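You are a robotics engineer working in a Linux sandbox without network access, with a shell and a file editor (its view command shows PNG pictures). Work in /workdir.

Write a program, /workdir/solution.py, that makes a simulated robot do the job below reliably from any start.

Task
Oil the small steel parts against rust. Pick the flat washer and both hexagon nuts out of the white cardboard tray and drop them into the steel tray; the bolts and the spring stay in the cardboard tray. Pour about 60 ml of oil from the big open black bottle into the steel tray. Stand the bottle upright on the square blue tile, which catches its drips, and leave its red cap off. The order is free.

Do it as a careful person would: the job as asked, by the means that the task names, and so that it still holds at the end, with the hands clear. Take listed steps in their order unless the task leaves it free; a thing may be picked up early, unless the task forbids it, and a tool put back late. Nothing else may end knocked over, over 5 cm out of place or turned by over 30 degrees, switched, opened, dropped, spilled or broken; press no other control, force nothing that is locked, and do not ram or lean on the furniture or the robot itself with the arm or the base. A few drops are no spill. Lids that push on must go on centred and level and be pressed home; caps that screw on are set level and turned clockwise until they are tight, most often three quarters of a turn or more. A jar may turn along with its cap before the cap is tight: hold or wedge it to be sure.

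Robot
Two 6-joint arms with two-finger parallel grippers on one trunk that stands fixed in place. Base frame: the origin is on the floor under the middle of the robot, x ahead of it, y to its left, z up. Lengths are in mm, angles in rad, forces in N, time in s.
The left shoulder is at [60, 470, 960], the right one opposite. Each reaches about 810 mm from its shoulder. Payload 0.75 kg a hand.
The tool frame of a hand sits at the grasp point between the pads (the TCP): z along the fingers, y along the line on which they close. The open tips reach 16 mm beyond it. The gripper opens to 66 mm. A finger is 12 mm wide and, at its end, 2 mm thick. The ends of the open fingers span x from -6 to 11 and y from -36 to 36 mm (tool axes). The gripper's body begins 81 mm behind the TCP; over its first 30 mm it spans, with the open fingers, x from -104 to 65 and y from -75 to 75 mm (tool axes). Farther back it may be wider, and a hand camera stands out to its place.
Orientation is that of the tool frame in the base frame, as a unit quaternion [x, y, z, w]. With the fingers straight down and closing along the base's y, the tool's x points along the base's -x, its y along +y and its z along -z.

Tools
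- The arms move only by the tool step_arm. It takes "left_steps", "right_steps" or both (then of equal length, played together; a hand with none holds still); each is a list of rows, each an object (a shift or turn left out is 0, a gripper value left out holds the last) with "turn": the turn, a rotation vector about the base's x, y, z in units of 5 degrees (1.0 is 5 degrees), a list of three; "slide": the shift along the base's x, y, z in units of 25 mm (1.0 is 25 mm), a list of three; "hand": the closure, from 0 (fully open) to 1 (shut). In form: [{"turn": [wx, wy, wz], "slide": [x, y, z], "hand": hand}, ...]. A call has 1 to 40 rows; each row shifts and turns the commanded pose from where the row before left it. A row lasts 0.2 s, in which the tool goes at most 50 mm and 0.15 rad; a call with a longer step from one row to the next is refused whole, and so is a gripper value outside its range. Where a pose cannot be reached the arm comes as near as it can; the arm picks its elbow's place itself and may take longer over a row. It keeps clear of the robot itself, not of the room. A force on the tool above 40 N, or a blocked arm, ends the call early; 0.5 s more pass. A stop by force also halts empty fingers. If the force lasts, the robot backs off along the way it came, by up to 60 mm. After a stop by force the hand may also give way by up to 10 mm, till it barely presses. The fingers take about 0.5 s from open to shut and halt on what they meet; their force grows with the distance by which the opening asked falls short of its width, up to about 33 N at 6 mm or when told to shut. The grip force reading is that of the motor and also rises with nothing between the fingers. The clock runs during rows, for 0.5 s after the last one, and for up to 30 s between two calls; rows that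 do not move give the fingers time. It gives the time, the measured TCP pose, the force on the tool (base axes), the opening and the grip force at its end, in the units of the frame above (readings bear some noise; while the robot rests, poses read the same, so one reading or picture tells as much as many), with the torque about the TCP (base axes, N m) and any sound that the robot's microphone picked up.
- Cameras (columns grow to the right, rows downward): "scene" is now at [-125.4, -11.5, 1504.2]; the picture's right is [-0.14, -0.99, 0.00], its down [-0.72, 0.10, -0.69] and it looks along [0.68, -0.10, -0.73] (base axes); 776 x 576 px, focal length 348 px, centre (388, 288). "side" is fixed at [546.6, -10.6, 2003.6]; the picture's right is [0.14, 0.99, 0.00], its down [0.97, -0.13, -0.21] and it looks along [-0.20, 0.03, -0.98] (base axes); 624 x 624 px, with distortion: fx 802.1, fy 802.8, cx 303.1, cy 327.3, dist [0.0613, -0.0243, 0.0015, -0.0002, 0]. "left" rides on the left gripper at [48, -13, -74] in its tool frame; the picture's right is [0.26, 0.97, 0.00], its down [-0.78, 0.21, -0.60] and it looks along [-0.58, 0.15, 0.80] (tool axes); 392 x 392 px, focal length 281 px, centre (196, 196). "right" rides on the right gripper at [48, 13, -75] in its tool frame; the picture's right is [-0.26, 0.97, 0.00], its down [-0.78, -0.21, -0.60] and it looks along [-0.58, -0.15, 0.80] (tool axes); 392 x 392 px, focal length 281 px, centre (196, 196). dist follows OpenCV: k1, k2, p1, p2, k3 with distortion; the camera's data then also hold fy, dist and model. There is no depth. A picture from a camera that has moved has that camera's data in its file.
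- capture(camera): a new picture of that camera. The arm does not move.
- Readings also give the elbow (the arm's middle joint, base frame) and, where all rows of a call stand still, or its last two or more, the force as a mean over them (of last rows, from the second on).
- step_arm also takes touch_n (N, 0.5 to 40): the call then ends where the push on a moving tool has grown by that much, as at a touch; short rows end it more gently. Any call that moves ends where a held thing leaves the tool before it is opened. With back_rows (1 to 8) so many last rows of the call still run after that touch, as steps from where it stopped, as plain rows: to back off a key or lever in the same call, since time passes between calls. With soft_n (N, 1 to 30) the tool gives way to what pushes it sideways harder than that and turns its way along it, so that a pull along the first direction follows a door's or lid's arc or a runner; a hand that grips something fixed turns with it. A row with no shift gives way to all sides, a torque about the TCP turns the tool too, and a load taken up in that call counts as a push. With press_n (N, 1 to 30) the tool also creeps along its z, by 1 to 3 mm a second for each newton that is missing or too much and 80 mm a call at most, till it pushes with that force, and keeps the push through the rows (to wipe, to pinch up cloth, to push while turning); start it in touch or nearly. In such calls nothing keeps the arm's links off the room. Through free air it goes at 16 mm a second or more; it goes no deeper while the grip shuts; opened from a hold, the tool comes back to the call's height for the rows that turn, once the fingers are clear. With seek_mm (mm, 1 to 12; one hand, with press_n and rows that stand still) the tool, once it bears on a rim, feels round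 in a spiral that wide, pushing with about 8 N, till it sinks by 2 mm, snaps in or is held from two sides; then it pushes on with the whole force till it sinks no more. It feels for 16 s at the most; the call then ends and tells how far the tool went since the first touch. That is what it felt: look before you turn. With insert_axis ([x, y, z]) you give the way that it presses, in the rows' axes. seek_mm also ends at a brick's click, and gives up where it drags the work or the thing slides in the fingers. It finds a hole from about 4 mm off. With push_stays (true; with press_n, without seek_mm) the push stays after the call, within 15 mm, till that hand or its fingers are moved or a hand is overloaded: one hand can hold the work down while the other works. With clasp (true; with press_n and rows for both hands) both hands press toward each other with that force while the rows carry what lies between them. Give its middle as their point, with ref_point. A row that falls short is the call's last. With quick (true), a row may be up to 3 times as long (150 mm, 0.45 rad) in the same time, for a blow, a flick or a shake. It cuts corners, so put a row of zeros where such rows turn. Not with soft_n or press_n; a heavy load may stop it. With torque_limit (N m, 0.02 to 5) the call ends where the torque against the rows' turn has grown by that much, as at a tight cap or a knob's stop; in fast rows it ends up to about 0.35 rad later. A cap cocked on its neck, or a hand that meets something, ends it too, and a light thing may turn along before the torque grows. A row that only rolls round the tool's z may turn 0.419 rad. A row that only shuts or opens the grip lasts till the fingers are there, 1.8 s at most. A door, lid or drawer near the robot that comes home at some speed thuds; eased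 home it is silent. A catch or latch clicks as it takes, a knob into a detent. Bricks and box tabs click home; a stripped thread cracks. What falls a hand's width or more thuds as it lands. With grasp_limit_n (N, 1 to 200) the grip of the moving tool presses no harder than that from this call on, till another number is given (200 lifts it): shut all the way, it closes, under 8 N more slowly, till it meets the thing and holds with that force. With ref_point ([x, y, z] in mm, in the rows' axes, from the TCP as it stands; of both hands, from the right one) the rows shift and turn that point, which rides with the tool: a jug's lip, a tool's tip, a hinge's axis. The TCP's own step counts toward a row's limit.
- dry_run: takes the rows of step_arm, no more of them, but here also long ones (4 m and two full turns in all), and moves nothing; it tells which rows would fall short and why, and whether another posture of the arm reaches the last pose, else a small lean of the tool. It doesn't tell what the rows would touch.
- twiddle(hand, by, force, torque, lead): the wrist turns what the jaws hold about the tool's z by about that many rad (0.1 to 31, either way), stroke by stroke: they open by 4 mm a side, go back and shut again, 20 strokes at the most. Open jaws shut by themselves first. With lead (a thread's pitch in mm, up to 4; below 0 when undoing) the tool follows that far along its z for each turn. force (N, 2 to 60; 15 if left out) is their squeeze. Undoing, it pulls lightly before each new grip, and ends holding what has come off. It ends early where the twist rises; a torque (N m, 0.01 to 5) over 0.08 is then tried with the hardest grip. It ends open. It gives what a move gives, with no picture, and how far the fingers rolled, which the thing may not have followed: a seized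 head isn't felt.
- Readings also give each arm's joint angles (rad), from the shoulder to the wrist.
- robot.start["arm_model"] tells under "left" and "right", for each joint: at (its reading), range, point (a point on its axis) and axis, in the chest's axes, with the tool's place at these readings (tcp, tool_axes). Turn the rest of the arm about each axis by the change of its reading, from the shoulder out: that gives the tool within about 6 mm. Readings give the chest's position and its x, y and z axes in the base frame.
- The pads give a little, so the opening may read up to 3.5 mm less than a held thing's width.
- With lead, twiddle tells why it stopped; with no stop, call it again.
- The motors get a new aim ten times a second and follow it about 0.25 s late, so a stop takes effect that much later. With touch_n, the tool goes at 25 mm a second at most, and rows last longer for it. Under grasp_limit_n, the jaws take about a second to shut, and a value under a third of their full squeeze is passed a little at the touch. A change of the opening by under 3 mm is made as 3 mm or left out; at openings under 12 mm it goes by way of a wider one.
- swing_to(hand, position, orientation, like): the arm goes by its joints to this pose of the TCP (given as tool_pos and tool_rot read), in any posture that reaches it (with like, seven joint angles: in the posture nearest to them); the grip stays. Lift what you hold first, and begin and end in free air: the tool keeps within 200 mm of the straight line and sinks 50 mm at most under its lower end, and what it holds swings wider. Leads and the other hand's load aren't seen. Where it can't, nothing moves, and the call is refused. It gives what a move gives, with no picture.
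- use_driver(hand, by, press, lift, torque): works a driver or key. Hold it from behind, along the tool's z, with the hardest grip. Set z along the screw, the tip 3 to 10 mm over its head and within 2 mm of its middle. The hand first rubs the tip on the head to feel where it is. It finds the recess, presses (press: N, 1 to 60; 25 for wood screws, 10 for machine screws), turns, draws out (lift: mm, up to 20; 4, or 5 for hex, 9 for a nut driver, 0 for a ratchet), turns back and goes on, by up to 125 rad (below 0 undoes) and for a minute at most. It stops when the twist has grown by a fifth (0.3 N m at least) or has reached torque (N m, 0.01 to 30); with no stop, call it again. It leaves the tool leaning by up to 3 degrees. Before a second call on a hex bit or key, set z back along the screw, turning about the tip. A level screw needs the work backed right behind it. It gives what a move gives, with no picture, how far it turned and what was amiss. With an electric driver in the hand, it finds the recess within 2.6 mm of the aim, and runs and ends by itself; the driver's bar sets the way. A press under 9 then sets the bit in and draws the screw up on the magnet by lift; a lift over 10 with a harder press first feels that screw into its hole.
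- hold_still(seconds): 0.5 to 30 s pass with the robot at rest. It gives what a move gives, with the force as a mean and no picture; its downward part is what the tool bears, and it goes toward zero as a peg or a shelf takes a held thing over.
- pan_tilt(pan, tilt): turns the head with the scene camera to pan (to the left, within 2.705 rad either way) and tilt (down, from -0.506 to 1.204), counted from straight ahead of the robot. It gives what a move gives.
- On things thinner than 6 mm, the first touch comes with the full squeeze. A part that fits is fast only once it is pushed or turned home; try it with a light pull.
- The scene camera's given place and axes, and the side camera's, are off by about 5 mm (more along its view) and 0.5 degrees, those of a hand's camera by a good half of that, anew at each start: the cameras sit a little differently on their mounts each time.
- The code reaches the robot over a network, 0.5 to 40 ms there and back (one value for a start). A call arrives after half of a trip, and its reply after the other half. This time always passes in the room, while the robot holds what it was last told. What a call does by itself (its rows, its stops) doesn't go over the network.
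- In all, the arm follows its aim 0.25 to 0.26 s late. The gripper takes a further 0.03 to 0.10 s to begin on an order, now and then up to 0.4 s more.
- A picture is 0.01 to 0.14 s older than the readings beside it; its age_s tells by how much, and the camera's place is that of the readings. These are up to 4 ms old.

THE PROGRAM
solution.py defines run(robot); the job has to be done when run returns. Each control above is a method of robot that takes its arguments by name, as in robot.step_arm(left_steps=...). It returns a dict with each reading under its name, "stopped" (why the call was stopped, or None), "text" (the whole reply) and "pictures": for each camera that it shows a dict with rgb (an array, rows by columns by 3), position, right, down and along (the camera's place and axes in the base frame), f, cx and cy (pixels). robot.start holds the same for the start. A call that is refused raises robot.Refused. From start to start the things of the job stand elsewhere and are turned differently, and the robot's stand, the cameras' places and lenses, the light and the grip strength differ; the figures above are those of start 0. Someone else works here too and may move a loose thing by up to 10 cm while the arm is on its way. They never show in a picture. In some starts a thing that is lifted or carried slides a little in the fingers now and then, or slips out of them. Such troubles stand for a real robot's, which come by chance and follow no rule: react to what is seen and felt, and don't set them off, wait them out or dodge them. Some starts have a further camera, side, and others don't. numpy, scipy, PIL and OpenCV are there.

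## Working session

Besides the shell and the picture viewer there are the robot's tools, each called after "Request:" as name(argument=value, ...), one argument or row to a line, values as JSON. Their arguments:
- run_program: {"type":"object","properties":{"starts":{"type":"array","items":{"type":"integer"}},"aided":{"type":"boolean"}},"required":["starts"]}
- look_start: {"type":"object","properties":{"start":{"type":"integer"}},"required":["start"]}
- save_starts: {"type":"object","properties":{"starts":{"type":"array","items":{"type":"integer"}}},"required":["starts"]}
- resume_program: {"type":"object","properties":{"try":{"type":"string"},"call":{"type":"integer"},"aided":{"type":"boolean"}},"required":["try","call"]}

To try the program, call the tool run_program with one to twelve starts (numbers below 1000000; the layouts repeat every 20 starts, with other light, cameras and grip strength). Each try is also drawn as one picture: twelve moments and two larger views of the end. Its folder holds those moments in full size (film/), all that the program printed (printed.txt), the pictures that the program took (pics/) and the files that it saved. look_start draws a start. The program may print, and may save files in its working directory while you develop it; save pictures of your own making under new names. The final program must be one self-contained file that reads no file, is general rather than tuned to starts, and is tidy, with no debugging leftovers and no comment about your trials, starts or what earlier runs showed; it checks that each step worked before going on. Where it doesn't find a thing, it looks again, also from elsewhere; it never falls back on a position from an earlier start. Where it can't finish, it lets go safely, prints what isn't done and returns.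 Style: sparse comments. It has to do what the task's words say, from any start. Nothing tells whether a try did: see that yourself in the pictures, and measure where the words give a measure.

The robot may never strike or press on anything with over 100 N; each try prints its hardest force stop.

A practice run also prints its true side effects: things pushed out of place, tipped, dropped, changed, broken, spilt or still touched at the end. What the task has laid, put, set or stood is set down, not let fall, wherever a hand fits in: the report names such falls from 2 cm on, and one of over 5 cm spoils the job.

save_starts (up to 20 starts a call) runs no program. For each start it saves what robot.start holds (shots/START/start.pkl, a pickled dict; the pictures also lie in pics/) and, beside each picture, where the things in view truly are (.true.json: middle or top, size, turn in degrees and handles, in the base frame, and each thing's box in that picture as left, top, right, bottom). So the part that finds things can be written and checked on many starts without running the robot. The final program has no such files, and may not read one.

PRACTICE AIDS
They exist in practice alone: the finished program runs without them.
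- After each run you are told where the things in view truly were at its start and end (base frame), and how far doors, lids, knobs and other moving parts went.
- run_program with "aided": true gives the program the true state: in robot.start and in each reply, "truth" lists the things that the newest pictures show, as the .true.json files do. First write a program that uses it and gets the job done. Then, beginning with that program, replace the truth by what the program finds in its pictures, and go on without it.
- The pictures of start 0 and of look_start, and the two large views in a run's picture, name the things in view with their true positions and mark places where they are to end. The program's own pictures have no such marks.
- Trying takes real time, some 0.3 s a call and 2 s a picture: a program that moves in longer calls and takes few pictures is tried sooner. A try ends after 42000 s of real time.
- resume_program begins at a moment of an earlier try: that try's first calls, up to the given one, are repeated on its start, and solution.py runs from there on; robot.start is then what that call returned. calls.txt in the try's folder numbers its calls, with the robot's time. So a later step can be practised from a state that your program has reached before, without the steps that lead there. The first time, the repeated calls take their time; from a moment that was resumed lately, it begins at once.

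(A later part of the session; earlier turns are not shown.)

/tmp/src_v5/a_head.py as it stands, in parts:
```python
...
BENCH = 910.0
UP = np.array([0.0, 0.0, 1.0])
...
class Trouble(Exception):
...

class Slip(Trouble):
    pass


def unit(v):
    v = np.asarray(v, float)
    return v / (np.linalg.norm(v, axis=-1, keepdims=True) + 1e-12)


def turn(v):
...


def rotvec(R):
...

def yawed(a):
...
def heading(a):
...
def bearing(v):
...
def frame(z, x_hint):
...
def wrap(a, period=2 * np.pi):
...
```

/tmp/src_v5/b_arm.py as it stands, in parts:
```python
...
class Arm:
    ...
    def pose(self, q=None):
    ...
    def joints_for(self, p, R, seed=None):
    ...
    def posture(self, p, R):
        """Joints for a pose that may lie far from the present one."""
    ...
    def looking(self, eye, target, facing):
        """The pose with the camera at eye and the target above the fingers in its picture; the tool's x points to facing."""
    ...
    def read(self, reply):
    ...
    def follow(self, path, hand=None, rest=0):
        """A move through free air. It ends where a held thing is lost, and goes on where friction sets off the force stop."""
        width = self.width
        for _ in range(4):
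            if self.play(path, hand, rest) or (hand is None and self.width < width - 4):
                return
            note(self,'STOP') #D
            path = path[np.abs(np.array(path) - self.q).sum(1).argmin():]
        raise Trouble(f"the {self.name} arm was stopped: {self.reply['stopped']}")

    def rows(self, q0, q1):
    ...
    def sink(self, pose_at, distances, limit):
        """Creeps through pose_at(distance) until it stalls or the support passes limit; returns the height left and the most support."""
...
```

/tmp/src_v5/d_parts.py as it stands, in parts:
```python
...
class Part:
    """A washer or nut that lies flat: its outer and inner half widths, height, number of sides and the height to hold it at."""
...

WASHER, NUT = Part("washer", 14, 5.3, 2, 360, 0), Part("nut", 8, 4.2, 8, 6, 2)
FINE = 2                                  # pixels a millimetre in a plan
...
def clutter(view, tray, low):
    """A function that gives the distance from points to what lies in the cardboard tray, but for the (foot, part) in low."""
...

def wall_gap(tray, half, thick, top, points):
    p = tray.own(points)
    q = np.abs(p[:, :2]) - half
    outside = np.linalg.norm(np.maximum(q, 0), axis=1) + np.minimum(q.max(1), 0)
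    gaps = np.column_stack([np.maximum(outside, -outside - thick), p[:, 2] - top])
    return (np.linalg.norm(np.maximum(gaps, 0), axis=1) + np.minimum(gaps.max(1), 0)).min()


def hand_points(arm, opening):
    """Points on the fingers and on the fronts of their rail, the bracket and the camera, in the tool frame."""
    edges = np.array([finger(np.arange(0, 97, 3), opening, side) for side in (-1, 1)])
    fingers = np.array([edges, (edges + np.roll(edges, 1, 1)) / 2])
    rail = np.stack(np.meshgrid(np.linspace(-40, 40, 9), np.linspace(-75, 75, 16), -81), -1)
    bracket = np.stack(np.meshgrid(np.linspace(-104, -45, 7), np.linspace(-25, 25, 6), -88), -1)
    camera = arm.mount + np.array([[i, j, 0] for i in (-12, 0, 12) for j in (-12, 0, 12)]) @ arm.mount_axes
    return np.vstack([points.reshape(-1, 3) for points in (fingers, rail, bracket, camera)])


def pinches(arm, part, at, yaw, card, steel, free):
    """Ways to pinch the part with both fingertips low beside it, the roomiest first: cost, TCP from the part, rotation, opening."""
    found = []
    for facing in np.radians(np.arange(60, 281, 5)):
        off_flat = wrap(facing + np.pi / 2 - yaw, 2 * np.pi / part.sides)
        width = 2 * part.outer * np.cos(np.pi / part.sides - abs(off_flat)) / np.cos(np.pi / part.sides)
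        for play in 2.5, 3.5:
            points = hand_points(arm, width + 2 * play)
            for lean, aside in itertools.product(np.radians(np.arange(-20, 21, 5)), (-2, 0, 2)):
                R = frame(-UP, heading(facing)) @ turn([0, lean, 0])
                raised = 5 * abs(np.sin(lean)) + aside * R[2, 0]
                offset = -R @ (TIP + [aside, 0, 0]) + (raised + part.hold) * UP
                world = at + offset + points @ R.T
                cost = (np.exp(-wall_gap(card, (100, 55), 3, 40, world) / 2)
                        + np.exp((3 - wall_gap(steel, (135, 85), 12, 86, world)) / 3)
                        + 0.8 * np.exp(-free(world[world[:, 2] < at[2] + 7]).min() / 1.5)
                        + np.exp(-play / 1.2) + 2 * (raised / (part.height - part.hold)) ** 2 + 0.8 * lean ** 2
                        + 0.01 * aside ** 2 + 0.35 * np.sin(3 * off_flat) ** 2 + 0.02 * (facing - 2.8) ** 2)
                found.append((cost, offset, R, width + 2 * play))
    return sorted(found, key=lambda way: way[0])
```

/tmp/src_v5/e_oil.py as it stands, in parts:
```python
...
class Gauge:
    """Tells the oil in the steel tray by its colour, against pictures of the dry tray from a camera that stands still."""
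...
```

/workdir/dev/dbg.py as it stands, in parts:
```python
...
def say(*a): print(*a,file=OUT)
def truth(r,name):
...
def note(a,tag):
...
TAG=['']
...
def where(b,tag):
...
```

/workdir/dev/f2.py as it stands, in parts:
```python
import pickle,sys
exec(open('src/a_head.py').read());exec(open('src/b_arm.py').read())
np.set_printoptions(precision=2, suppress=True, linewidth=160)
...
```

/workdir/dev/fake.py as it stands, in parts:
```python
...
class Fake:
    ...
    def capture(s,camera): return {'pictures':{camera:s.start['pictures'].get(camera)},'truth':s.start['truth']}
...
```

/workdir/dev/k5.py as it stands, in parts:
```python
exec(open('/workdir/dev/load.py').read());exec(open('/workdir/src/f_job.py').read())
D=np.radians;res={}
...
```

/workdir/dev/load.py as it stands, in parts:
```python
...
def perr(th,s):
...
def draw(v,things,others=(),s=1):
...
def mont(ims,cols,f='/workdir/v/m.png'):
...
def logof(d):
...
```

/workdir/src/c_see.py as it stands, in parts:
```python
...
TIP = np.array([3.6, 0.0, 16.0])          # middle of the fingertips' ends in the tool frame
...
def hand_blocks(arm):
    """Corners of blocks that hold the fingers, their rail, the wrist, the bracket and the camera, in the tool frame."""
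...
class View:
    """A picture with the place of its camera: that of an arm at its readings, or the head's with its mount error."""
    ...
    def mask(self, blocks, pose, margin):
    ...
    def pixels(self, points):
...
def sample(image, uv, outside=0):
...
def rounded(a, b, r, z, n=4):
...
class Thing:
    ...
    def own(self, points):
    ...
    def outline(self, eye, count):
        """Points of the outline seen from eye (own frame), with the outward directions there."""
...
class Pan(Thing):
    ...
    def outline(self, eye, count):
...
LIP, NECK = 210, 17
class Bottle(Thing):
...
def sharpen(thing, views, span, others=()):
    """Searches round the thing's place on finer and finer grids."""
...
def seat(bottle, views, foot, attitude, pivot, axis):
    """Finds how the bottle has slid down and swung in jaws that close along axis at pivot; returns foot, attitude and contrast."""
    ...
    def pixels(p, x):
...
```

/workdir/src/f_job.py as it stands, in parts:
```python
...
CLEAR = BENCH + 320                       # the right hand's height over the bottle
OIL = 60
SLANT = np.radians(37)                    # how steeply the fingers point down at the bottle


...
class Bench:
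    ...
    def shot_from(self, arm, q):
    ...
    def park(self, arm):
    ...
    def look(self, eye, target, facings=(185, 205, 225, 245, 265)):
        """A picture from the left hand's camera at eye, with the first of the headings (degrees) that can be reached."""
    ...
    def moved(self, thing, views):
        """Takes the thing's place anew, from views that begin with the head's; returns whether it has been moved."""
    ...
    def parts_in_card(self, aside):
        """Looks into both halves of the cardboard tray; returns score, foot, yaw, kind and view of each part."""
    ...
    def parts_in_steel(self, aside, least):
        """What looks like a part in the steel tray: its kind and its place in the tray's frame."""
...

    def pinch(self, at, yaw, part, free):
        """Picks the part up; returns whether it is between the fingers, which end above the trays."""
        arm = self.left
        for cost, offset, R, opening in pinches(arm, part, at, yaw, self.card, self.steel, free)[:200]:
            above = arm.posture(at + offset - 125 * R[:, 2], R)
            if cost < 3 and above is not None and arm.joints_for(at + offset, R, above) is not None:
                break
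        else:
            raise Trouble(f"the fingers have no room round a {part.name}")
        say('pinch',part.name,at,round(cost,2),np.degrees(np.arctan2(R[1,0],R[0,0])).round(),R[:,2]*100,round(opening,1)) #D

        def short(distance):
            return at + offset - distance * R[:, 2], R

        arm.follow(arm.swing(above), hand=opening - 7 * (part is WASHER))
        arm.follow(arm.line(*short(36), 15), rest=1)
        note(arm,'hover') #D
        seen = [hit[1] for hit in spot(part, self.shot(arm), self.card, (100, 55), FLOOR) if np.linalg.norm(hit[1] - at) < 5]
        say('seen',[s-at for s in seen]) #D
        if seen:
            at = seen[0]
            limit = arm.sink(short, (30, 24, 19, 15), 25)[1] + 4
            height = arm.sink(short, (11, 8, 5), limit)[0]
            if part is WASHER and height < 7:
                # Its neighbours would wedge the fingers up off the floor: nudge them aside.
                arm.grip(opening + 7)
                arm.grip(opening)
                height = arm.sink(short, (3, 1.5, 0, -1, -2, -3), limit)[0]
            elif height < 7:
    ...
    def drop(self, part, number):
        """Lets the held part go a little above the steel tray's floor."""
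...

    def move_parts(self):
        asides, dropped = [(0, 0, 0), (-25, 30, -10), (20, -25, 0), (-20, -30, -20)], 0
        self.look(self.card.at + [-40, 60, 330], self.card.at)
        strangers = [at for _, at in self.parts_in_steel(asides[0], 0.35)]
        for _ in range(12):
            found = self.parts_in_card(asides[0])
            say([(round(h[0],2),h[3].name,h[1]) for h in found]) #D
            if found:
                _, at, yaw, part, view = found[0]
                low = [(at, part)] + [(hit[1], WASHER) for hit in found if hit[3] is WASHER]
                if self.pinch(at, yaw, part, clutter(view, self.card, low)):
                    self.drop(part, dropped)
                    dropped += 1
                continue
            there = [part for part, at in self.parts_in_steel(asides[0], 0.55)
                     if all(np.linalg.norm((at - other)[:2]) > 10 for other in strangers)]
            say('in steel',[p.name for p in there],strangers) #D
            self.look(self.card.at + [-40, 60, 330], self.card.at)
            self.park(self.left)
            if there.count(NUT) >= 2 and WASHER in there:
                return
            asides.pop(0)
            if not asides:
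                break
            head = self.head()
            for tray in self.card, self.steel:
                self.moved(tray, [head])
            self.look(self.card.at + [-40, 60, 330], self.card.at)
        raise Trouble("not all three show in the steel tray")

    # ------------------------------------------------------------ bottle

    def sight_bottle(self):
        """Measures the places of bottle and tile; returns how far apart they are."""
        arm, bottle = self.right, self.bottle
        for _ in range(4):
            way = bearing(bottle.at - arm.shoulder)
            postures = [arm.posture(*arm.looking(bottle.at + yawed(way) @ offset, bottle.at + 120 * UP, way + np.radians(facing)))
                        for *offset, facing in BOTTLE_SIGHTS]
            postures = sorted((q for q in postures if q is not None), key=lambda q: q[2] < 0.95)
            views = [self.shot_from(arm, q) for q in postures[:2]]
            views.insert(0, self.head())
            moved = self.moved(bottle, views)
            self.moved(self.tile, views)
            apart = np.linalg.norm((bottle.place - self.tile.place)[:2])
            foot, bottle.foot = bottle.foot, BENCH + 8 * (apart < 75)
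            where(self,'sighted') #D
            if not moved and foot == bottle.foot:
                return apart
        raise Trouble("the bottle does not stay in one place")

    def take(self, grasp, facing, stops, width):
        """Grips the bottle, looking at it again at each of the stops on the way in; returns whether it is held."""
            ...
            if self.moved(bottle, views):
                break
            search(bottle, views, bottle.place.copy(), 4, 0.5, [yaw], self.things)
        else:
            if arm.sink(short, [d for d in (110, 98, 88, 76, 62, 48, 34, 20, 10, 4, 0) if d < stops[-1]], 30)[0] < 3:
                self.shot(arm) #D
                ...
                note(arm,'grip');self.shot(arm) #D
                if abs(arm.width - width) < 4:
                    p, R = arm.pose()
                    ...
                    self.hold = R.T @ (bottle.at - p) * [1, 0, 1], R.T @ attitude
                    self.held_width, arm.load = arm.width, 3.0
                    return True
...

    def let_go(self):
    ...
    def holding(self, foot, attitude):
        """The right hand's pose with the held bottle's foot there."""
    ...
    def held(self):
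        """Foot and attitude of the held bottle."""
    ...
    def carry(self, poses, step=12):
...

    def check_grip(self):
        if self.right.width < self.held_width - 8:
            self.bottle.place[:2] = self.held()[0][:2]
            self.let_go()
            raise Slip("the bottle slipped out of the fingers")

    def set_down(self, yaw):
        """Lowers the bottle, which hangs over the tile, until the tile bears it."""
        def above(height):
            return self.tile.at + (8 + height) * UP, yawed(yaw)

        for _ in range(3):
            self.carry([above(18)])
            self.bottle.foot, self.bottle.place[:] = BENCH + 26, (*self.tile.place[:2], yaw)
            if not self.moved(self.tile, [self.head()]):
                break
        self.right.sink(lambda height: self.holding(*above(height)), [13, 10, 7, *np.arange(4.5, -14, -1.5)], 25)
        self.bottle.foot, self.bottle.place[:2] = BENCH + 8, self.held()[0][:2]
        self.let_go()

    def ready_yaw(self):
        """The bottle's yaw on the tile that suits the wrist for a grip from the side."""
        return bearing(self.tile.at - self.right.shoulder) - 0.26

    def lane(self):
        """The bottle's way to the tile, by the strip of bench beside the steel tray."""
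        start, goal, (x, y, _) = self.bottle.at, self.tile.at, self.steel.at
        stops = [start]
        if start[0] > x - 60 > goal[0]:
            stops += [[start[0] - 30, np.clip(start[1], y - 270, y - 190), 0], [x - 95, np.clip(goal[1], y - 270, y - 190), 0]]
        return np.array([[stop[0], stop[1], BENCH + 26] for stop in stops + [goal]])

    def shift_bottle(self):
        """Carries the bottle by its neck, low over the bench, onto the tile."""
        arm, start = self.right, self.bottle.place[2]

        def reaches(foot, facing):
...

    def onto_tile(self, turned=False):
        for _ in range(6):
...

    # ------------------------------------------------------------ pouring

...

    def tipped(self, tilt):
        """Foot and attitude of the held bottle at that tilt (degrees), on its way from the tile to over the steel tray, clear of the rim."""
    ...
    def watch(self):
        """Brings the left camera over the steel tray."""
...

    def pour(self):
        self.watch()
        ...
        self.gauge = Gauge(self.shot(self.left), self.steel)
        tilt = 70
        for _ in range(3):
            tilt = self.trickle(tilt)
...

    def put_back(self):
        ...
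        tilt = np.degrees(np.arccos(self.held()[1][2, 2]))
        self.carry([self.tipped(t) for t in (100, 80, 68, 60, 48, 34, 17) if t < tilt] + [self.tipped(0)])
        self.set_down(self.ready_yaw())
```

```bash
cd /workdir && python3 - <<'EOF'
p='src/d_parts.py';s=open(p).read()
old=s[s.index('def wall_gap'):s.index('def hand_points')]
new='''def card_gap(card, points):
    """How far the points stay from the cardboard tray's walls."""
    p = card.own(points)
    q = np.abs(p[:, :2]) - [100, 55]
    outside = np.linalg.norm(np.maximum(q, 0), axis=1) + np.minimum(q.max(1), 0)
    gaps = np.column_stack([np.maximum(outside, -outside - 3), p[:, 2] - 40])
    return (np.linalg.norm(np.maximum(gaps, 0), axis=1) + np.minimum(gaps.max(1), 0)).min()


def steel_gap(steel, points):
    """How far the points stay from the steel tray, taken as a solid."""
    p = steel.own(points)
    flare = np.interp(p[:, 2], (40, 86), (9, 0))
    gaps = np.column_stack([np.abs(p[:, :2]) - [135, 85] + flare[:, None], np.abs(p[:, 2] - 63) - 23])
    return (np.linalg.norm(np.maximum(gaps, 0), axis=1) + np.minimum(gaps.max(1), 0)).min()


'''
s=s.replace(old,new)
old=s[s.index('def pinches'):]
new='''def pinches(arm, part, at, yaw, card, steel, free):
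    """Ways to pinch the part with both fingertips low beside it, the roomiest first: cost, TCP from the part, rotation, opening."""
    found = []
    for facing in np.radians(np.arange(60, 281, 5)):
        off_flat = wrap(facing + np.pi / 2 - yaw, 2 * np.pi / part.sides)
        width = 2 * part.outer * np.cos(np.pi / part.sides - abs(off_flat)) / np.cos(np.pi / part.sides)
        for play in 2.5, 3.5:
            points = hand_points(arm, width + 2 * play)
            for lean, aside in itertools.product(np.radians(np.arange(-40, 21, 2.5)), (-4, -2, 0, 2, 4)):
                R = frame(-UP, heading(facing)) @ turn([0, lean, 0])
                raised = 5 * abs(np.sin(lean)) + aside * R[2, 0]
                offset = -R @ (TIP + [aside, 0, 0]) + (raised + part.hold) * UP
                world = at + offset + points @ R.T
                cost = (np.exp(-card_gap(card, world) / 2) + 3 * np.exp(-steel_gap(steel, world) / 2.5)
                        + 0.8 * np.exp(-free(world[world[:, 2] < at[2] + 7]).min() / 1.5)
                        + np.exp(-play / 1.2) + 2 * (raised / (part.height - part.hold)) ** 2 + 0.8 * lean ** 2
                        + 0.01 * aside ** 2 + 0.35 * np.sin(3 * off_flat) ** 2 + 0.02 * (facing - 2.8) ** 2)
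                found.append((cost, offset, R, width + 2 * play))
    return sorted(found, key=lambda way: way[0])
'''
s=s.replace(old,new)
open(p,'w').write(s)
EOF
cat > dev/w7.py <<'EOF'
exec(open('/workdir/dev/load.py').read())
A,T,V,L=logof('018_start16');arm=A['left'];tile,card,steel,b=T
for off in([0,0,0],[50,50,0]):
  card.place[:]=np.array([330,80,np.radians(-84)])+off;steel.place[:]=np.array([490,80,0])+off
  for part in(NUT,WASHER):
    for loc in([-30,20],[0,30],[40,33],[70,36],[-70,36],[0,37],[0,43],[-82,43],[82,43]):
        if abs(loc[1])+part.outer>52 or abs(loc[0])+part.outer>97: continue
        at=card.world([*loc,4]);t0=time.time()
        ws=pinches(arm,part,at,0.3,card,steel,lambda p:np.full(len(p),20.))
        for k,(cost,offset,R,op) in enumerate(ws[:200]):
            above=arm.posture(at+offset-125*R[:,2],R)
            if above is not None and arm.joints_for(at+offset,R,above) is not None: break
        w=at+offset+hand_points(arm,op)@R.T
        print(off,part.name,at-off,k,round(cost,2),'facing',np.degrees(bearing(R[:,0])).round(),'lean',np.degrees(np.arcsin(R[2,0])).round(),'gaps',round(card_gap(card,w),1),round(steel_gap(steel,w),1),above,round(time.time()-t0,1))
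EOF
OMP_NUM_THREADS=1 python3 dev/w7.py
```

```text
[0, 0, 0] nut [346.75 111.93 914.  ] 0 0.47 facing 175.0 lean -27.0 gaps 19.9 12.1 [ 1.22  0.05  1.64 -0.49  1.25  1.23] 3.3
[0, 0, 0] nut [359.84  83.14 914.  ] 0 0.88 facing 180.0 lean -37.0 gaps 8.1 8.3 [ 1.35  0.16  1.6  -0.71  1.27  1.52] 3.5
[0, 0, 0] nut [367.    43.67 914.  ] 0 1.76 facing 180.0 lean -40.0 gaps 6.3 4.2 [ 1.38  0.28  1.45 -0.75  1.3   1.54] 3.5
[0, 0, 0] nut [373.12  14.15 914.  ] 105 4.11 facing -160.0 lean -40.0 gaps -1.2 2.9 [ 1.39  0.73  0.71 -0.75  1.76  1.62] 6.2
[0, 0, 0] nut [358.49 153.38 914.  ] 0 2.05 facing -165.0 lean -37.0 gaps 2.2 5.2 [ 1.33  0.1   1.67 -0.71  1.4   1.72] 3.4
[0, 0, 0] nut [366.8   83.87 914.  ] 0 1.92 facing 180.0 lean -40.0 gaps 2.8 4.4 [ 1.36  0.15  1.63 -0.76  1.25  1.56] 3.5
[0, 0, 0] nut [372.76  84.49 914.  ] 0 4.89 facing 180.0 lean -37.0 gaps 2.0 0.8 [ 1.33  0.16  1.6  -0.71  1.26  1.5 ] 3.3
[0, 0, 0] nut [364.19 166.05 914.  ] 0 1.99 facing 100.0 lean -35.0 gaps -0.6 13.3 [ 0.44 -0.19  1.98  0.53  1.06 -1.17] 3.4
[0, 0, 0] nut [381.34   2.94 914.  ] 199 4.65 facing -115.0 lean -40.0 gaps -1.4 2.1 None 8.7
[0, 0, 0] washer [346.75 111.93 914.  ] 0 0.51 facing 180.0 lean -25.0 gaps 20.1 10.2 [ 1.2   0.11  1.55 -0.46  1.32  1.27] 3.6
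[0, 0, 0] washer [359.84  83.14 914.  ] 0 0.95 facing 180.0 lean -40.0 gaps 6.0 8.8 [ 1.37  0.16  1.64 -0.76  1.25  1.57] 3.4
[0, 0, 0] washer [367.    43.67 914.  ] 0 2.3 facing 180.0 lean -40.0 gaps 3.0 2.2 [ 1.38  0.29  1.45 -0.75  1.3   1.54] 3.4
[0, 0, 0] washer [373.12  14.15 914.  ] 35 3.54 facing -155.0 lean -40.0 gaps -1.5 3.9 [ 1.38  0.89  0.42 -0.77  1.9   1.59] 4.4
[0, 0, 0] washer [358.49 153.38 914.  ] 0 2.31 facing 160.0 lean -35.0 gaps -1.0 13.6 [ 1.15 -0.23  2.03 -0.56  0.94  1.02] 3.5
[0, 0, 0] washer [366.8   83.87 914.  ] 0 3.02 facing 180.0 lean -40.0 gaps -0.1 2.4 [ 1.36  0.16  1.64 -0.76  1.24  1.56] 3.5
[50, 50, 0] nut [346.75 111.93 914.  ] 0 0.47 facing 175.0 lean -27.0 gaps 19.9 12.1 [ 1.03 -0.02  1.73 -0.45  1.16  1.06] 3.3
[50, 50, 0] nut [359.84  83.14 914.  ] 0 0.88 facing 180.0 lean -37.0 gaps 8.1 8.3 [ 1.18  0.06  1.73 -0.7   1.14  1.4 ] 3.6
[50, 50, 0] nut [367.    43.67 914.  ] 0 1.76 facing 180.0 lean -40.0 gaps 6.3 4.2 [ 1.24  0.17  1.61 -0.75  1.17  1.46] 3.7
[50, 50, 0] nut [373.12  14.15 914.  ] 3 3.37 facing -150.0 lean -40.0 gaps -1.0 3.2 [ 1.26  0.74  0.69 -0.75  1.79  1.65] 3.8
[50, 50, 0] nut [358.49 153.38 914.  ] 0 2.05 facing -165.0 lean -37.0 gaps 2.2 5.2 [ 1.15  0.01  1.79 -0.72  1.27  1.59] 3.4
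[50, 50, 0] nut [366.8   83.87 914.  ] 0 1.92 facing 180.0 lean -40.0 gaps 2.8 4.4 [ 1.2   0.05  1.77 -0.76  1.12  1.45] 3.3
[50, 50, 0] nut [372.76  84.49 914.  ] 0 4.89 facing 180.0 lean -37.0 gaps 2.0 0.8 [ 1.16  0.06  1.73 -0.7   1.13  1.38] 3.2
[50, 50, 0] nut [364.19 166.05 914.  ] 0 1.99 facing 100.0 lean -35.0 gaps -0.6 13.3 [ 0.24 -0.08  1.87  0.56  1.17 -1.34] 3.2
[50, 50, 0] nut [381.34   2.94 914.  ] 199 4.65 facing -115.0 lean -40.0 gaps -1.4 2.1 None 7.8
[50, 50, 0] washer [346.75 111.93 914.  ] 0 0.51 facing 180.0 lean -25.0 gaps 20.1 10.2 [ 1.02  0.04  1.64 -0.43  1.24  1.11] 3.0
[50, 50, 0] washer [359.84  83.14 914.  ] 0 0.95 facing 180.0 lean -40.0 gaps 6.0 8.8 [ 1.21  0.05  1.78 -0.76  1.12  1.47] 2.9
[50, 50, 0] washer [367.    43.67 914.  ] 0 2.3 facing 180.0 lean -40.0 gaps 3.0 2.2 [ 1.23  0.18  1.61 -0.75  1.17  1.45] 2.9
[50, 50, 0] washer [373.12  14.15 914.  ] 8 3.08 facing -150.0 lean -37.0 gaps -1.1 3.9 [ 1.24  0.74  0.68 -0.71  1.79  1.63] 3.1
[50, 50, 0] washer [358.49 153.38 914.  ] 0 2.31 facing 160.0 lean -35.0 gaps -1.0 13.6 [ 0.9  -0.28  2.08 -0.44  0.84  0.74] 2.9
[50, 50, 0] washer [366.8   83.87 914.  ] 0 3.02 facing 180.0 lean -40.0 gaps -0.1 2.4 [ 1.19  0.06  1.77 -0.76  1.11  1.45] 2.9
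```

```bash
cd /workdir && cat > dev/w8.py <<'EOF'
exec(open('/workdir/dev/load.py').read())
ims=[]
for d in sorted(os.path.basename(x) for x in glob.glob('/workdir/runs/018_*')):
    A,T,V,L=logof(d);s=int(d.split('start')[1]);vs=[v for v in V if v.tag=='parts'][:4]
    for th,p in zip(T,vs[0].places): th.place[:]=p
    st,cd=T[2],T[1];o=f'{d} survey {perr(st,s)} card {perr(cd,s)}'
    for name,sel in(('4',vs),('23',vs[2:])):
        st.place[:]=vs[0].places[2];sc=sharpen(st,sel,10,T);sc=sharpen(st,sel,4,T);o+=f' | {name} {perr(st,s)} {sc:.2f}'
    sharpen(cd,vs[2:],6,T);print(o,'card',perr(cd,s))
    if len(ims)<6: ims.append(draw(vs[2],[st,cd],T,1.5))
mont(ims,3)
EOF
OMP_NUM_THREADS=1 python3 dev/w8.py; grep -v "^d[0-9-]" runs/018_start16/out.txt | cut -c1-170 | tail -12
```

```text
018_start0 survey [ 0.56 -1.1  -0.47] card [ 1.16 -0.23 -0.43] | 4 [ 1.56 -2.1  -0.47] 0.15 | 23 [ 1.56 -2.1  -0.47] 0.19 card [ 1.76 -0.83 -0.43]
018_start1 survey [ 3.4  -0.78 -0.25] card [ 4.08 -0.39 -0.19] | 4 [ 4.4  -0.78 -0.25] 0.18 | 23 [ 4.4  -0.78 -0.25] 0.21 card [ 4.08 -0.39 -0.19]
018_start11 survey [-2.   10.46  1.02] card [-1.53  7.    1.08] | 4 [-1.    9.46  1.02] 0.18 | 23 [-1.    9.46  1.02] 0.29 card [-0.93  7.    1.08]
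018_start12 survey [-0.5  2.5  0. ] card [0.38 1.51 0.37] | 4 [0.5  2.5  0.76] 0.16 | 23 [0.5  2.5  0.76] 0.21 card [-0.22  1.51  0.37]
018_start16 survey [2.94 2.22 0.55] card [4.02 0.96 0.03] | 4 [2.94 2.22 0.55] 0.22 | 23 [1.94 2.22 0.55] 0.27 card [3.12 0.96 0.03]
018_start19 survey [-2.7   4.82  0.51] card [-1.88  3.11  0.5 ] | 4 [-1.7   4.82  0.51] 0.17 | 23 [-1.2   4.82  0.51] 0.25 card [-1.28  3.11  0.5 ]
018_start4 survey [2.   4.1  0.25] card [2.65 3.39 0.3 ] | 4 [3.   4.1  0.25] 0.16 | 23 [3.   5.1  1.02] 0.22 card [2.65 3.39 0.3 ]
018_start9 survey [-4.44  2.84  0.29] card [-3.85  1.29  0.43] | 4 [-4.44  2.84  0.29] 0.18 | 23 [-4.44  3.84  1.05] 0.25 card [-3.85  1.29  0.43]
hover    t=93.8 l p=[312.6 145.6 967.2] err=[ 0.7 -0.3 -0.3] [-0.2 -0.1 -0.1] F=[ 0.1 -2.6  6.9] S=8.0 w=22.5 q=[1.0, 0.28, 1.53, -0.18, 1.45, -0.81] 
seen [array([ 1.1, -0.9,  0. ])]
grip     t=102.9 l p=[314.8 150.7 934. ] err=[ 0.3  0.  -0.5] [-0.1 -0.1  0. ] F=[ 1.  -3.2  7.2] S=10.3 w=17.1 q=[0.99, 0.3, 1.61, -0.18, 1.35, -0.8] 
lifted   t=106.4 l p=[ 309.6  130.9 1051.4] err=[ 0.7  0.8 -3.7] [0.1 0.4 0.1] F=[-10.4  17.   -8.2] S=-19.9 w=16.8 q=[1.02, 0.3, 1.21, -0.17, 1.75, -0.82] 
drop     t=110.1 l p=[410.9  53.2 991.6] err=[1.8 1.5 1.8] [ 0.1 -0.4  0.4] F=[ 2.9 -3.4  7.6] S=9.4 w=16.8 q=[0.9, 0.46, 1.18, -0.06, 1.21, -0.98] 
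[(np.float32(0.81), 'nut', array([299.9,  52.2, 914. ])), (np.float32(0.83), 'washer', array([321.8, 129.9, 914. ]))]
pinch nut [299.9  52.2 914. ] 0.43 -175.0 [ -8.7  -0.8 -99.6] 21.2
hover    t=125.6 l p=[311.1  51.  968.6] err=[ 1.2 -2.1  0.7] [-0.  -0.4 -0.2] F=[ 2.9 -4.5  5.7] S=8.6 w=20.7 q=[1.03, 0.51, 1.15, 0.03, 1.52, 1.11] 
seen []
lifted   t=128.1 l p=[ 318.7   54.8 1058.8] err=[1.  1.  2.2] [-0.6  0.   0.1] F=[-14.3  22.1 -11.4] S=-22.3 w=20.7 q=[1.0, 0.54, 0.79, 0.04, 1.84, 1.12] 
[(np.float32(0.7), 'nut', array([370.2,  47.6, 914. ])), (np.float32(0.84), 'washer', array([322.4, 129.5, 914. ]))]
TROUBLE the fingers have no room round a nut
```

View /workdir/v/m.png

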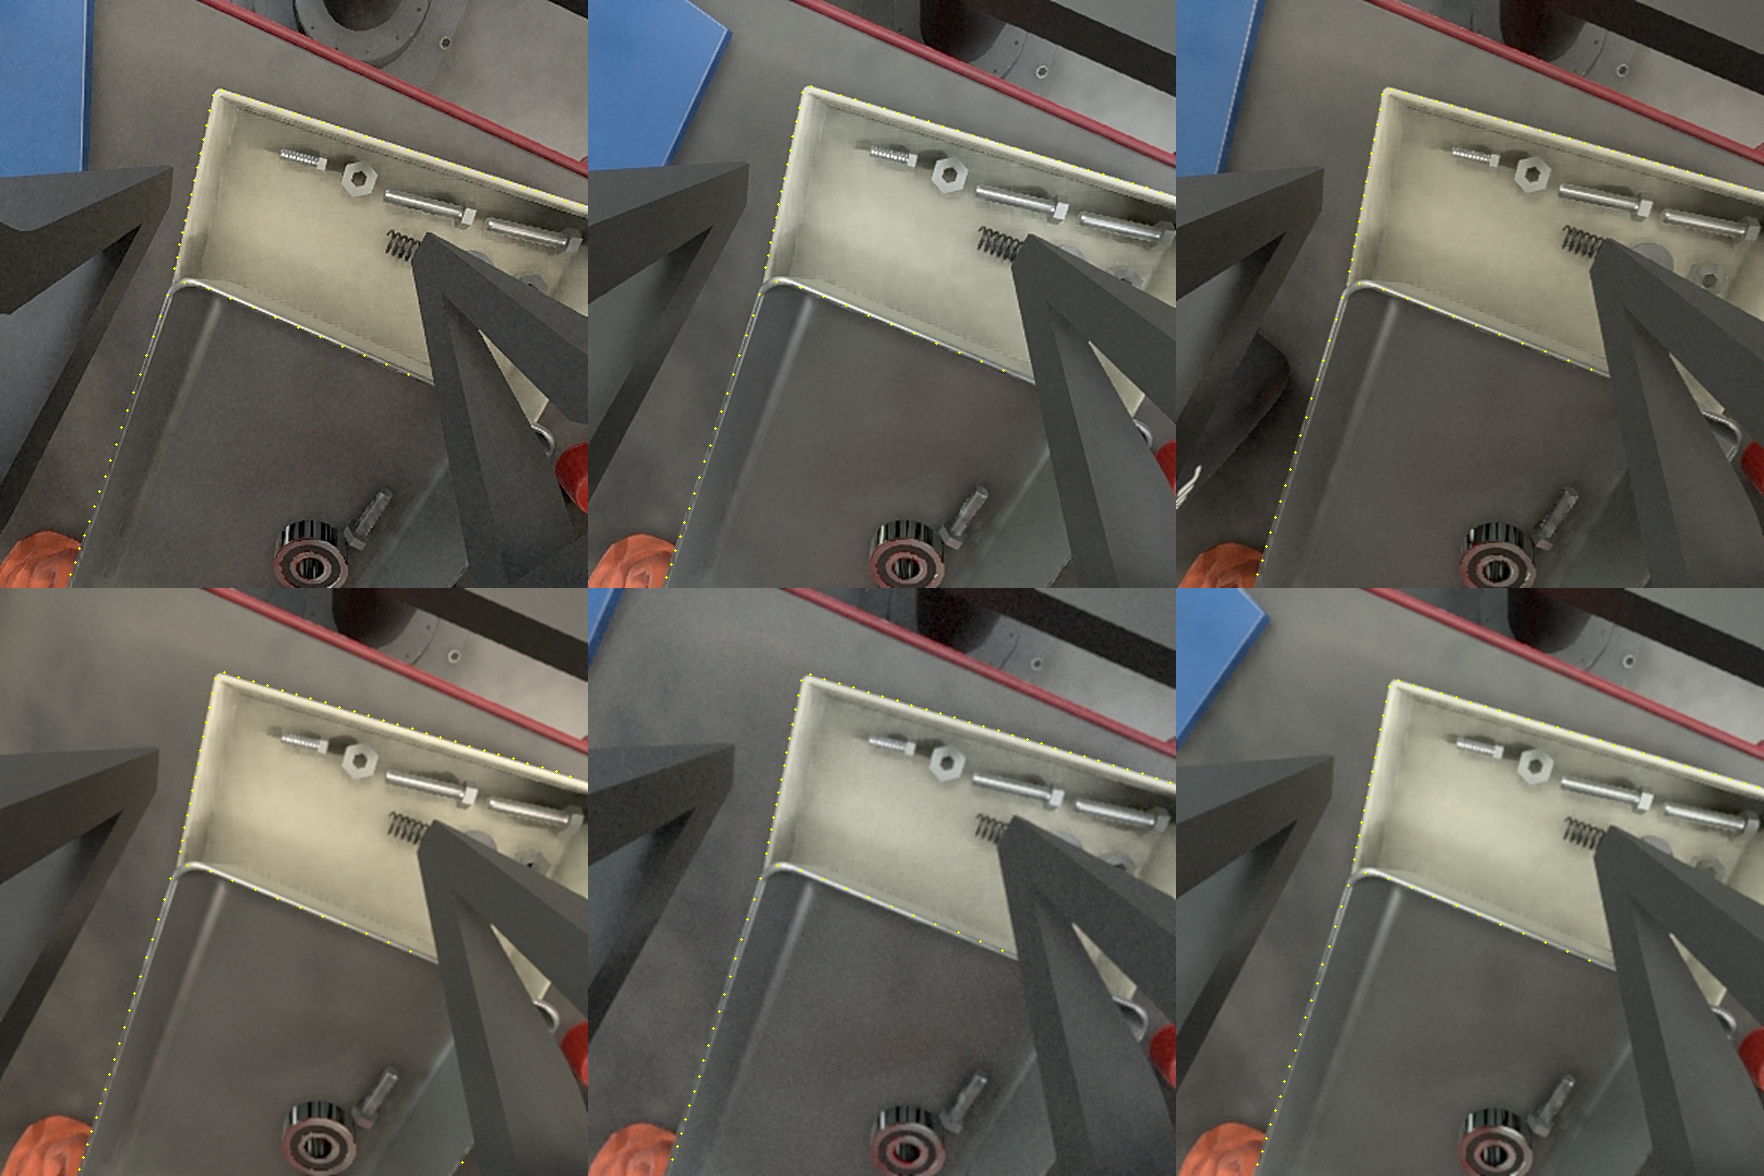

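```bash
cd /workdir && python3 - <<'EOF'
p='src/d_parts.py';s=open(p).read()
s=s.replace('Part("nut", 8, 4.2, 8, 6, 2)','Part("nut", 8, 4.2, 8, 6, 1.5)')
s=s.replace("np.radians(np.arange(-40, 21, 2.5)), (-4, -2, 0, 2, 4))","np.radians(np.r_[-40:-20:2.5, -20:21:5]), (-4, -2, 0, 2, 4))")
s=s.replace("+ np.exp(-play / 1.2) + 2 * (raised / (part.height - part.hold)) ** 2 + 0.8 * lean ** 2","+ np.exp(-play / 1.2) + 2 * np.exp((raised + part.hold - part.height) / 0.9) + 0.8 * lean ** 2")
open(p,'w').write(s)

p='src/a_head.py';s=open(p).read()
s=s.replace('''class Slip(Trouble):
    pass
''','''class Slip(Trouble):
    pass


class Blocked(Trouble):
    pass
''')
open(p,'w').write(s)

p='src/b_arm.py';s=open(p).read()
s=s.replace('''        """A move through free air. It ends where a held thing is lost, and goes on where friction sets off the force stop."""
''','''        """A move through free air that ends where a held thing is lost. A stretched arm goes on, as its friction reads as force."""
''')
s=s.replace('''            note(self,'STOP') #D
''','''            note(self,'STOP') #D
            if self.q[2] > 1.0:
                break
''')
s=s.replace('raise Trouble(f"the {self.name} arm was stopped','raise Blocked(f"the {self.name} arm was stopped')
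open(p,'w').write(s)

p='src/f_job.py';s=open(p).read()
s=s.replace('''    def pinch(self, at, yaw, part, free):
        """Picks the part up; returns whether it is between the fingers, which end above the trays."""
        arm = self.left
        for cost, offset, R, opening in pinches(arm, part, at, yaw, self.card, self.steel, free)[:200]:
            above = arm.posture(at + offset - 125 * R[:, 2], R)
            if cost < 3 and above is not None and arm.joints_for(at + offset, R, above) is not None:
                break
        else:
            raise Trouble(f"the fingers have no room round a {part.name}")
''','''    def pinch(self, at, yaw, part, free, sure):
        """Picks the part up; returns whether it is between the fingers. Unless its place is sure, it must show from close by."""
        arm = self.left
        for cost, offset, R, opening in pinches(arm, part, at, yaw, self.card, self.steel, free)[:300]:
            above = arm.posture(at + offset - 125 * R[:, 2], R) if cost < 4.5 else None
            if above is not None and arm.joints_for(at + offset, R, above) is not None:
                break
        else:
            return False
''')
s=s.replace('''        say('seen',[s-at for s in seen]) #D
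''','''        say('seen',[s-at for s in seen]) #D
        seen += [at] * sure
''')
old=s[s.index('    def move_parts(self):'):s.index('    # ------------------------------------------------------------ bottle')]
new='''    def hover(self):
        """Brings the left hand high over the cardboard tray, from where it swings clear of its neighbours."""
        self.look(self.card.at + [-40, 60, 330], self.card.at)

    def move_parts(self):
        asides, tried, dropped = [(0, 0, 0), (-40, 20, -10), (20, -25, 0), (-20, -30, -20)], [], 0
        self.hover()
        strangers = [at for _, at in self.parts_in_steel(asides[0], 0.35)]
        while asides and len(tried) < 14:
            found = self.parts_in_card(asides[0])
            say([(round(h[0],2),h[3].name,h[1]) for h in found]) #D
            tries = [sum(np.linalg.norm(hit[1] - at) < 4 for at in tried) for hit in found]
            if found and min(tries) < 4:
                score, at, yaw, part, view = found[np.argmin(tries)]
                tried.append(at)
                low = [(at, part)] + [(hit[1], WASHER) for hit in found if hit[3] is WASHER]
                if self.pinch(at, yaw, part, clutter(view, self.card, low), bool(min(tries) and score > 0.6)):
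                    self.drop(part, dropped)
                    dropped += 1
                continue
            there = [part for part, at in self.parts_in_steel(asides.pop(0), 0.55)
                     if all(np.linalg.norm((at - other)[:2]) > 10 for other in strangers)]
            say('in steel',[p.name for p in there],strangers) #D
            self.hover()
            self.park(self.left)
            if there.count(NUT) >= 2 and WASHER in there:
                return
            head = self.head()
            for tray in self.card, self.steel:
                self.moved(tray, [head])
            self.hover()
        raise Trouble("not all three show in the steel tray")

'''
s=s.replace(old,new)
old=s[s.index('    def check_grip(self):'):s.index('    def ready_yaw(self):')]
new='''    def check_grip(self):
        if self.right.width < 20:
            self.bottle.place[:2] = self.held()[0][:2]
            self.let_go()
            raise Slip("the bottle slipped out of the fingers")

    def slid(self, views):
        """Measures where the bottle sits in the fingers and keeps that; returns how far its foot or mouth has slid."""
        (p, R), before = self.right.pose(), self.held()
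        foot, attitude, contrast = seat(self.bottle, views, *before, p + R @ TIP, R[:, 1])
        way = max(np.linalg.norm(foot - before[0] + z * (attitude - before[1])[:, 2]) for z in (0, LIP))
        say('slid',round(way,1),before[1].T@(foot-before[0]),np.degrees(rotvec(before[1].T@attitude)),round(contrast,3));inhand(self,foot,attitude) #D
        if way < 7 or contrast < 0.07:
            return 0
        self.hold = R.T @ (foot - p), R.T @ attitude
        return way

    def set_down(self, yaw):
        """Lowers the bottle, which hangs over the tile, until the tile bears it."""
        def above(height):
            return self.tile.at + (8 + height) * UP, yawed(yaw)

        for _ in range(3):
            with contextlib.suppress(Blocked):
                self.carry([above(18)], 8)
            head = self.head()
            slid = self.slid([head])
            *self.bottle.place[:2], self.bottle.foot = self.held()[0]
            self.bottle.place[2] = yaw
            if not self.moved(self.tile, [head]) and not slid:
                break
        self.right.sink(lambda height: self.holding(*above(height)), [13, 10, 7, *np.arange(4.5, -9, -1.5), *range(-9, -100, -3)], 25)
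        self.bottle.foot, self.bottle.place[:2] = BENCH + 8, self.held()[0][:2]
        self.let_go()

'''
s=s.replace(old,new)
s=s.replace("self.held_width, arm.load = arm.width, 3.0","arm.load = 3.0")
s=s.replace("if abs(arm.width - width) < 4:","if -5 < arm.width - width < 7:")
old=s[s.index('    def onto_tile('):s.index('    # ------------------------------------------------------------ pouring')]
new='''    def on_tile(self):
        """Whether the bottle's whole foot stands on the tile."""
        self.sight_bottle()
        return np.abs(self.tile.own(self.bottle.world(rounded(55, 25, 14, 0)))[:, :2]).max() < 72

    def onto_tile(self, turned=False):
        for _ in range(7):
            if self.on_tile() and not (turned and abs(wrap(self.bottle.place[2] - self.ready_yaw(), np.pi)) > 0.2):
                return
            with contextlib.suppress(Slip):
                self.shift_bottle()
        raise Trouble("the bottle could not be brought onto the tile")

'''
s=s.replace(old,new)
s=s.replace('''        """Measures the places of bottle and tile; returns how far apart they are."""''','''        """Measures the places of bottle and tile."""''')
s=s.replace('''                return apart
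''','''                return
''')
s=s.replace('''            self.look(self.card.at + [-40, 60, 330], self.card.at)
            view = self.look(self.steel.at + [-120, 120, 300]''','''            self.hover()
            view = self.look(self.steel.at + [-120, 120, 300]''')
old=s[s.index('    def pour(self):'):s.index('        tilt = 70\n')]
new='''    def lift_bottle(self):
        """Takes the bottle by its body and holds it over the tile, with a new grip if it slides on the way up."""
        for _ in range(5):
            self.onto_tile(turned=True)
            if self.take(by_body, self.ready_yaw() + wrap(self.bottle.place[2] - self.ready_yaw(), np.pi), (125,), 55):
                where(self,'held') #D
                with contextlib.suppress(Slip):
                    self.carry([(self.held()[0] + 30 * UP, self.held()[1]), self.tipped(0)])
                    if self.slid([self.head()]) < 15:
                        return
                    self.set_down(self.ready_yaw())
        raise Trouble("the bottle could not be held")

    def pour(self):
        watching = self.watch().q
        self.lift_bottle()
        self.carry([self.tipped(tilt) for tilt in (17, 34, 48, 60, 68)])
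        for _ in range(3):
            middle = self.held()[0] + 120 * self.held()[1][:, 2]
            view = self.look(middle + CHECK, middle, (160, 175, 145, 130, 190))
            view.mask(hand_blocks(self.right), self.right.pose(), 4)
            if not self.slid([view]):
                break
            self.carry([self.tipped(68)])
        where(self,'tipped');TAG[0]='pour' #D
        self.gauge = Gauge(self.shot_from(self.left, watching), self.steel)
'''
s=s.replace(old,new)
s=s.replace('''if t < tilt] + [self.tipped(0)])
''','''if t < tilt] + [self.tipped(0)])
        self.slid([self.head()])
''')
s=s.replace("OIL = 60\n","OIL = 60\nCHECK = np.array([-60, 150, 220])\n")
open(p,'w').write(s)
EOF
cat >> dev/dbg.py <<'EOF'
def inhand(b,foot,att):
    r=b.robot.capture(camera='scene')
    if 'truth' not in r: return
    try:
        t,u=truth(r,'motor oil'),truth(r,'wall tile');f0,a0=b.held()
        c=np.array(t['centre'])-u['centre']+np.r_[b.tile.place[:2],914]
        say('  TRUE centre: from old',a0.T@(c-f0)-[0,0,111.5],'from new',att.T@(c-foot)-[0,0,111.5],'tilt',t['tilt'])
    except IndexError: say('  TRUE not seen')
EOF
cat > dev/w9.py <<'EOF'
exec(open('/workdir/dev/load.py').read())
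for d in('018_start1','018_start4','017_start0'):
    A,T,V,L=logof(d);l,r=A['left'],A['right'];b=T[3]
    vp=[v for v in V if v.tag=='pour'][0];p,R=r.pose(vp.qs[1]);l.goal=vp.qs[0].copy()
    a0=slanted=frame(np.cos(.646)*heading(0)-np.sin(.646)*UP,-UP);att=R@a0.T;foot=p-att@[-4,0,110];mid=foot+120*att[:,2]
    print(d,'mid',mid,'watch q',vp.qs[0]);res=[]
    for off in itertools.product((-140,-100,-60,-20,20),(60,100,140,180),(180,220,260)):
        for facing in range(100,281,20):
            pp,RR=l.looking(mid+off,mid,np.radians(facing));q=l.posture(pp,RR)
            if q is None or q[2]<.8: continue
            l.q,l.width=q,66;v=View(dict(rgb=np.zeros((392,392,3)),f=281,cx=196,cy=196),l);r.width=55;v.mask(hand_blocks(r),(p,R),4)
            pts,out=b.outline(b.world((v.eye-foot)@att),160);uv=v.pixels(foot+pts@att.T);ok=sample(v.free,uv)>.9
            o=unit((out@att.T@v.axes.T)[:,:2]);g=((v.pixels(foot+(pts+[0,0,1])@att.T)-uv)*o).sum(1)
            tip=pp+RR@TIP
            res.append((round(float(np.sqrt((g[ok]**2).sum())),2),int(ok.sum()),off,facing,q.round(2).tolist(),tip.round().tolist()))
    for x in sorted(res,reverse=True)[:12]: print(x)
EOF
OMP_NUM_THREADS=1 python3 dev/w9.py
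```

```text
018_start1 mid [ 474.88  -24.16 1087.28] watch q [0.54 0.32 0.92 0.38 1.76 0.28]
(8.0, 92, (-60, 60, 180), 280, [0.84, 0.3, 0.99, 0.1, 1.0, 2.51], [447.0, 8.0, 1176.0])
(6.88, 88, (-20, 100, 180), 280, [0.67, 0.3, 1.02, 0.5, 1.02, 2.4], [466.0, 30.0, 1178.0])
(6.65, 89, (-60, 100, 180), 280, [0.75, 0.16, 1.26, 0.39, 0.78, 2.31], [445.0, 31.0, 1182.0])
(6.48, 80, (-100, 60, 180), 280, [0.92, 0.17, 1.21, -0.12, 0.81, 2.58], [423.0, 10.0, 1183.0])
(6.25, 76, (-100, 60, 180), 260, [0.86, 0.22, 1.11, 0.12, 0.92, 2.09], [424.0, 10.0, 1183.0])
(6.09, 72, (-60, 60, 180), 260, [0.77, 0.37, 0.85, 0.31, 1.14, 2.06], [448.0, 7.0, 1176.0])
(5.8, 83, (-60, 140, 180), 220, [0.52, 0.37, 0.9, 0.89, 1.35, 1.06], [443.0, 56.0, 1191.0])
(5.78, 96, (-60, 100, 220), 280, [0.75, 0.22, 1.0, 0.28, 1.04, 2.45], [441.0, 38.0, 1218.0])
(5.66, 76, (-60, 100, 180), 240, [0.63, 0.35, 0.93, 0.67, 1.19, 1.49], [446.0, 30.0, 1183.0])
(5.47, 88, (-100, 60, 220), 280, [0.93, 0.24, 0.94, -0.08, 1.09, 2.58], [417.0, 14.0, 1218.0])
(5.35, 80, (-100, 100, 180), 280, [0.83, 0.05, 1.43, 0.2, 0.6, 2.33], [421.0, 34.0, 1188.0])
(5.23, 85, (-60, 140, 180), 280, [0.65, 0.06, 1.45, 0.74, 0.68, 2.02], [442.0, 58.0, 1189.0])
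018_start4 mid [ 476.87   32.03 1087.53] watch q [0.44 0.19 1.1  0.4  1.73 0.17]
(7.91, 90, (-60, 60, 180), 280, [0.75, 0.15, 1.19, 0.19, 0.94, 2.39], [450.0, 64.0, 1178.0])
(7.57, 81, (-20, 60, 180), 280, [0.67, 0.32, 0.9, 0.34, 1.2, 2.44], [470.0, 62.0, 1174.0])
(7.32, 83, (-60, 100, 180), 220, [0.52, 0.35, 0.86, 0.74, 1.42, 1.16], [447.0, 84.0, 1186.0])
(6.72, 89, (-20, 100, 180), 280, [0.58, 0.18, 1.18, 0.6, 1.01, 2.26], [469.0, 85.0, 1181.0])
(6.64, 91, (20, 100, 180), 280, [0.52, 0.38, 0.85, 0.65, 1.29, 2.43], [490.0, 85.0, 1180.0])
(6.48, 88, (-60, 100, 180), 280, [0.64, 0.04, 1.4, 0.52, 0.78, 2.15], [448.0, 87.0, 1184.0])
(6.36, 80, (-100, 60, 180), 280, [0.84, 0.03, 1.39, -0.01, 0.75, 2.45], [426.0, 66.0, 1185.0])
(6.32, 90, (-60, 140, 180), 200, [0.43, 0.38, 0.82, 0.89, 1.56, 0.81], [444.0, 111.0, 1194.0])
(6.22, 97, (-60, 60, 220), 280, [0.75, 0.23, 0.91, 0.16, 1.21, 2.47], [445.0, 68.0, 1215.0])
(6.01, 76, (-100, 60, 180), 260, [0.77, 0.07, 1.29, 0.22, 0.88, 1.96], [426.0, 65.0, 1186.0])
(6.0, 98, (-20, 100, 220), 280, [0.58, 0.26, 0.9, 0.48, 1.25, 2.4], [468.0, 93.0, 1217.0])
(5.88, 84, (-60, 140, 180), 220, [0.42, 0.27, 1.05, 0.94, 1.39, 0.95], [445.0, 112.0, 1193.0])
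017_start0 mid [ 543.92   42.11 1099.09] watch q [0.38 0.41 0.81 0.47 1.83 0.12]
(7.93, 87, (-60, 60, 180), 280, [0.59, 0.35, 0.91, 0.34, 1.07, 2.24], [520.0, 72.0, 1179.0])
(6.27, 83, (-60, 100, 180), 280, [0.5, 0.23, 1.14, 0.64, 0.91, 2.02], [517.0, 93.0, 1185.0])
(6.14, 80, (-20, 100, 180), 280, [0.45, 0.42, 0.83, 0.67, 1.18, 2.21], [537.0, 91.0, 1182.0])
(5.48, 91, (-60, 100, 220), 280, [0.5, 0.3, 0.86, 0.51, 1.16, 2.2], [513.0, 100.0, 1221.0])
(5.35, 70, (-100, 60, 180), 260, [0.6, 0.26, 1.04, 0.39, 1.0, 1.78], [498.0, 73.0, 1187.0])
(5.33, 69, (-100, 60, 180), 280, [0.66, 0.19, 1.18, 0.21, 0.82, 2.21], [498.0, 74.0, 1186.0])
(5.1, 73, (-100, 100, 180), 280, [0.55, 0.1, 1.36, 0.58, 0.71, 1.91], [495.0, 96.0, 1192.0])
(4.79, 77, (-20, 140, 180), 280, [0.36, 0.31, 1.05, 0.91, 1.08, 2.05], [536.0, 117.0, 1190.0])
(4.71, 68, (-60, 100, 180), 260, [0.44, 0.34, 0.96, 0.78, 1.13, 1.62], [518.0, 92.0, 1186.0])
(4.67, 71, (-100, 100, 180), 260, [0.49, 0.17, 1.22, 0.72, 0.92, 1.5], [495.0, 96.0, 1193.0])
(4.6, 77, (-100, 60, 220), 280, [0.66, 0.26, 0.9, 0.18, 1.1, 2.29], [491.0, 78.0, 1221.0])
(4.41, 78, (-60, 140, 180), 280, [0.4, 0.16, 1.3, 0.94, 0.87, 1.8], [514.0, 119.0, 1193.0])
```

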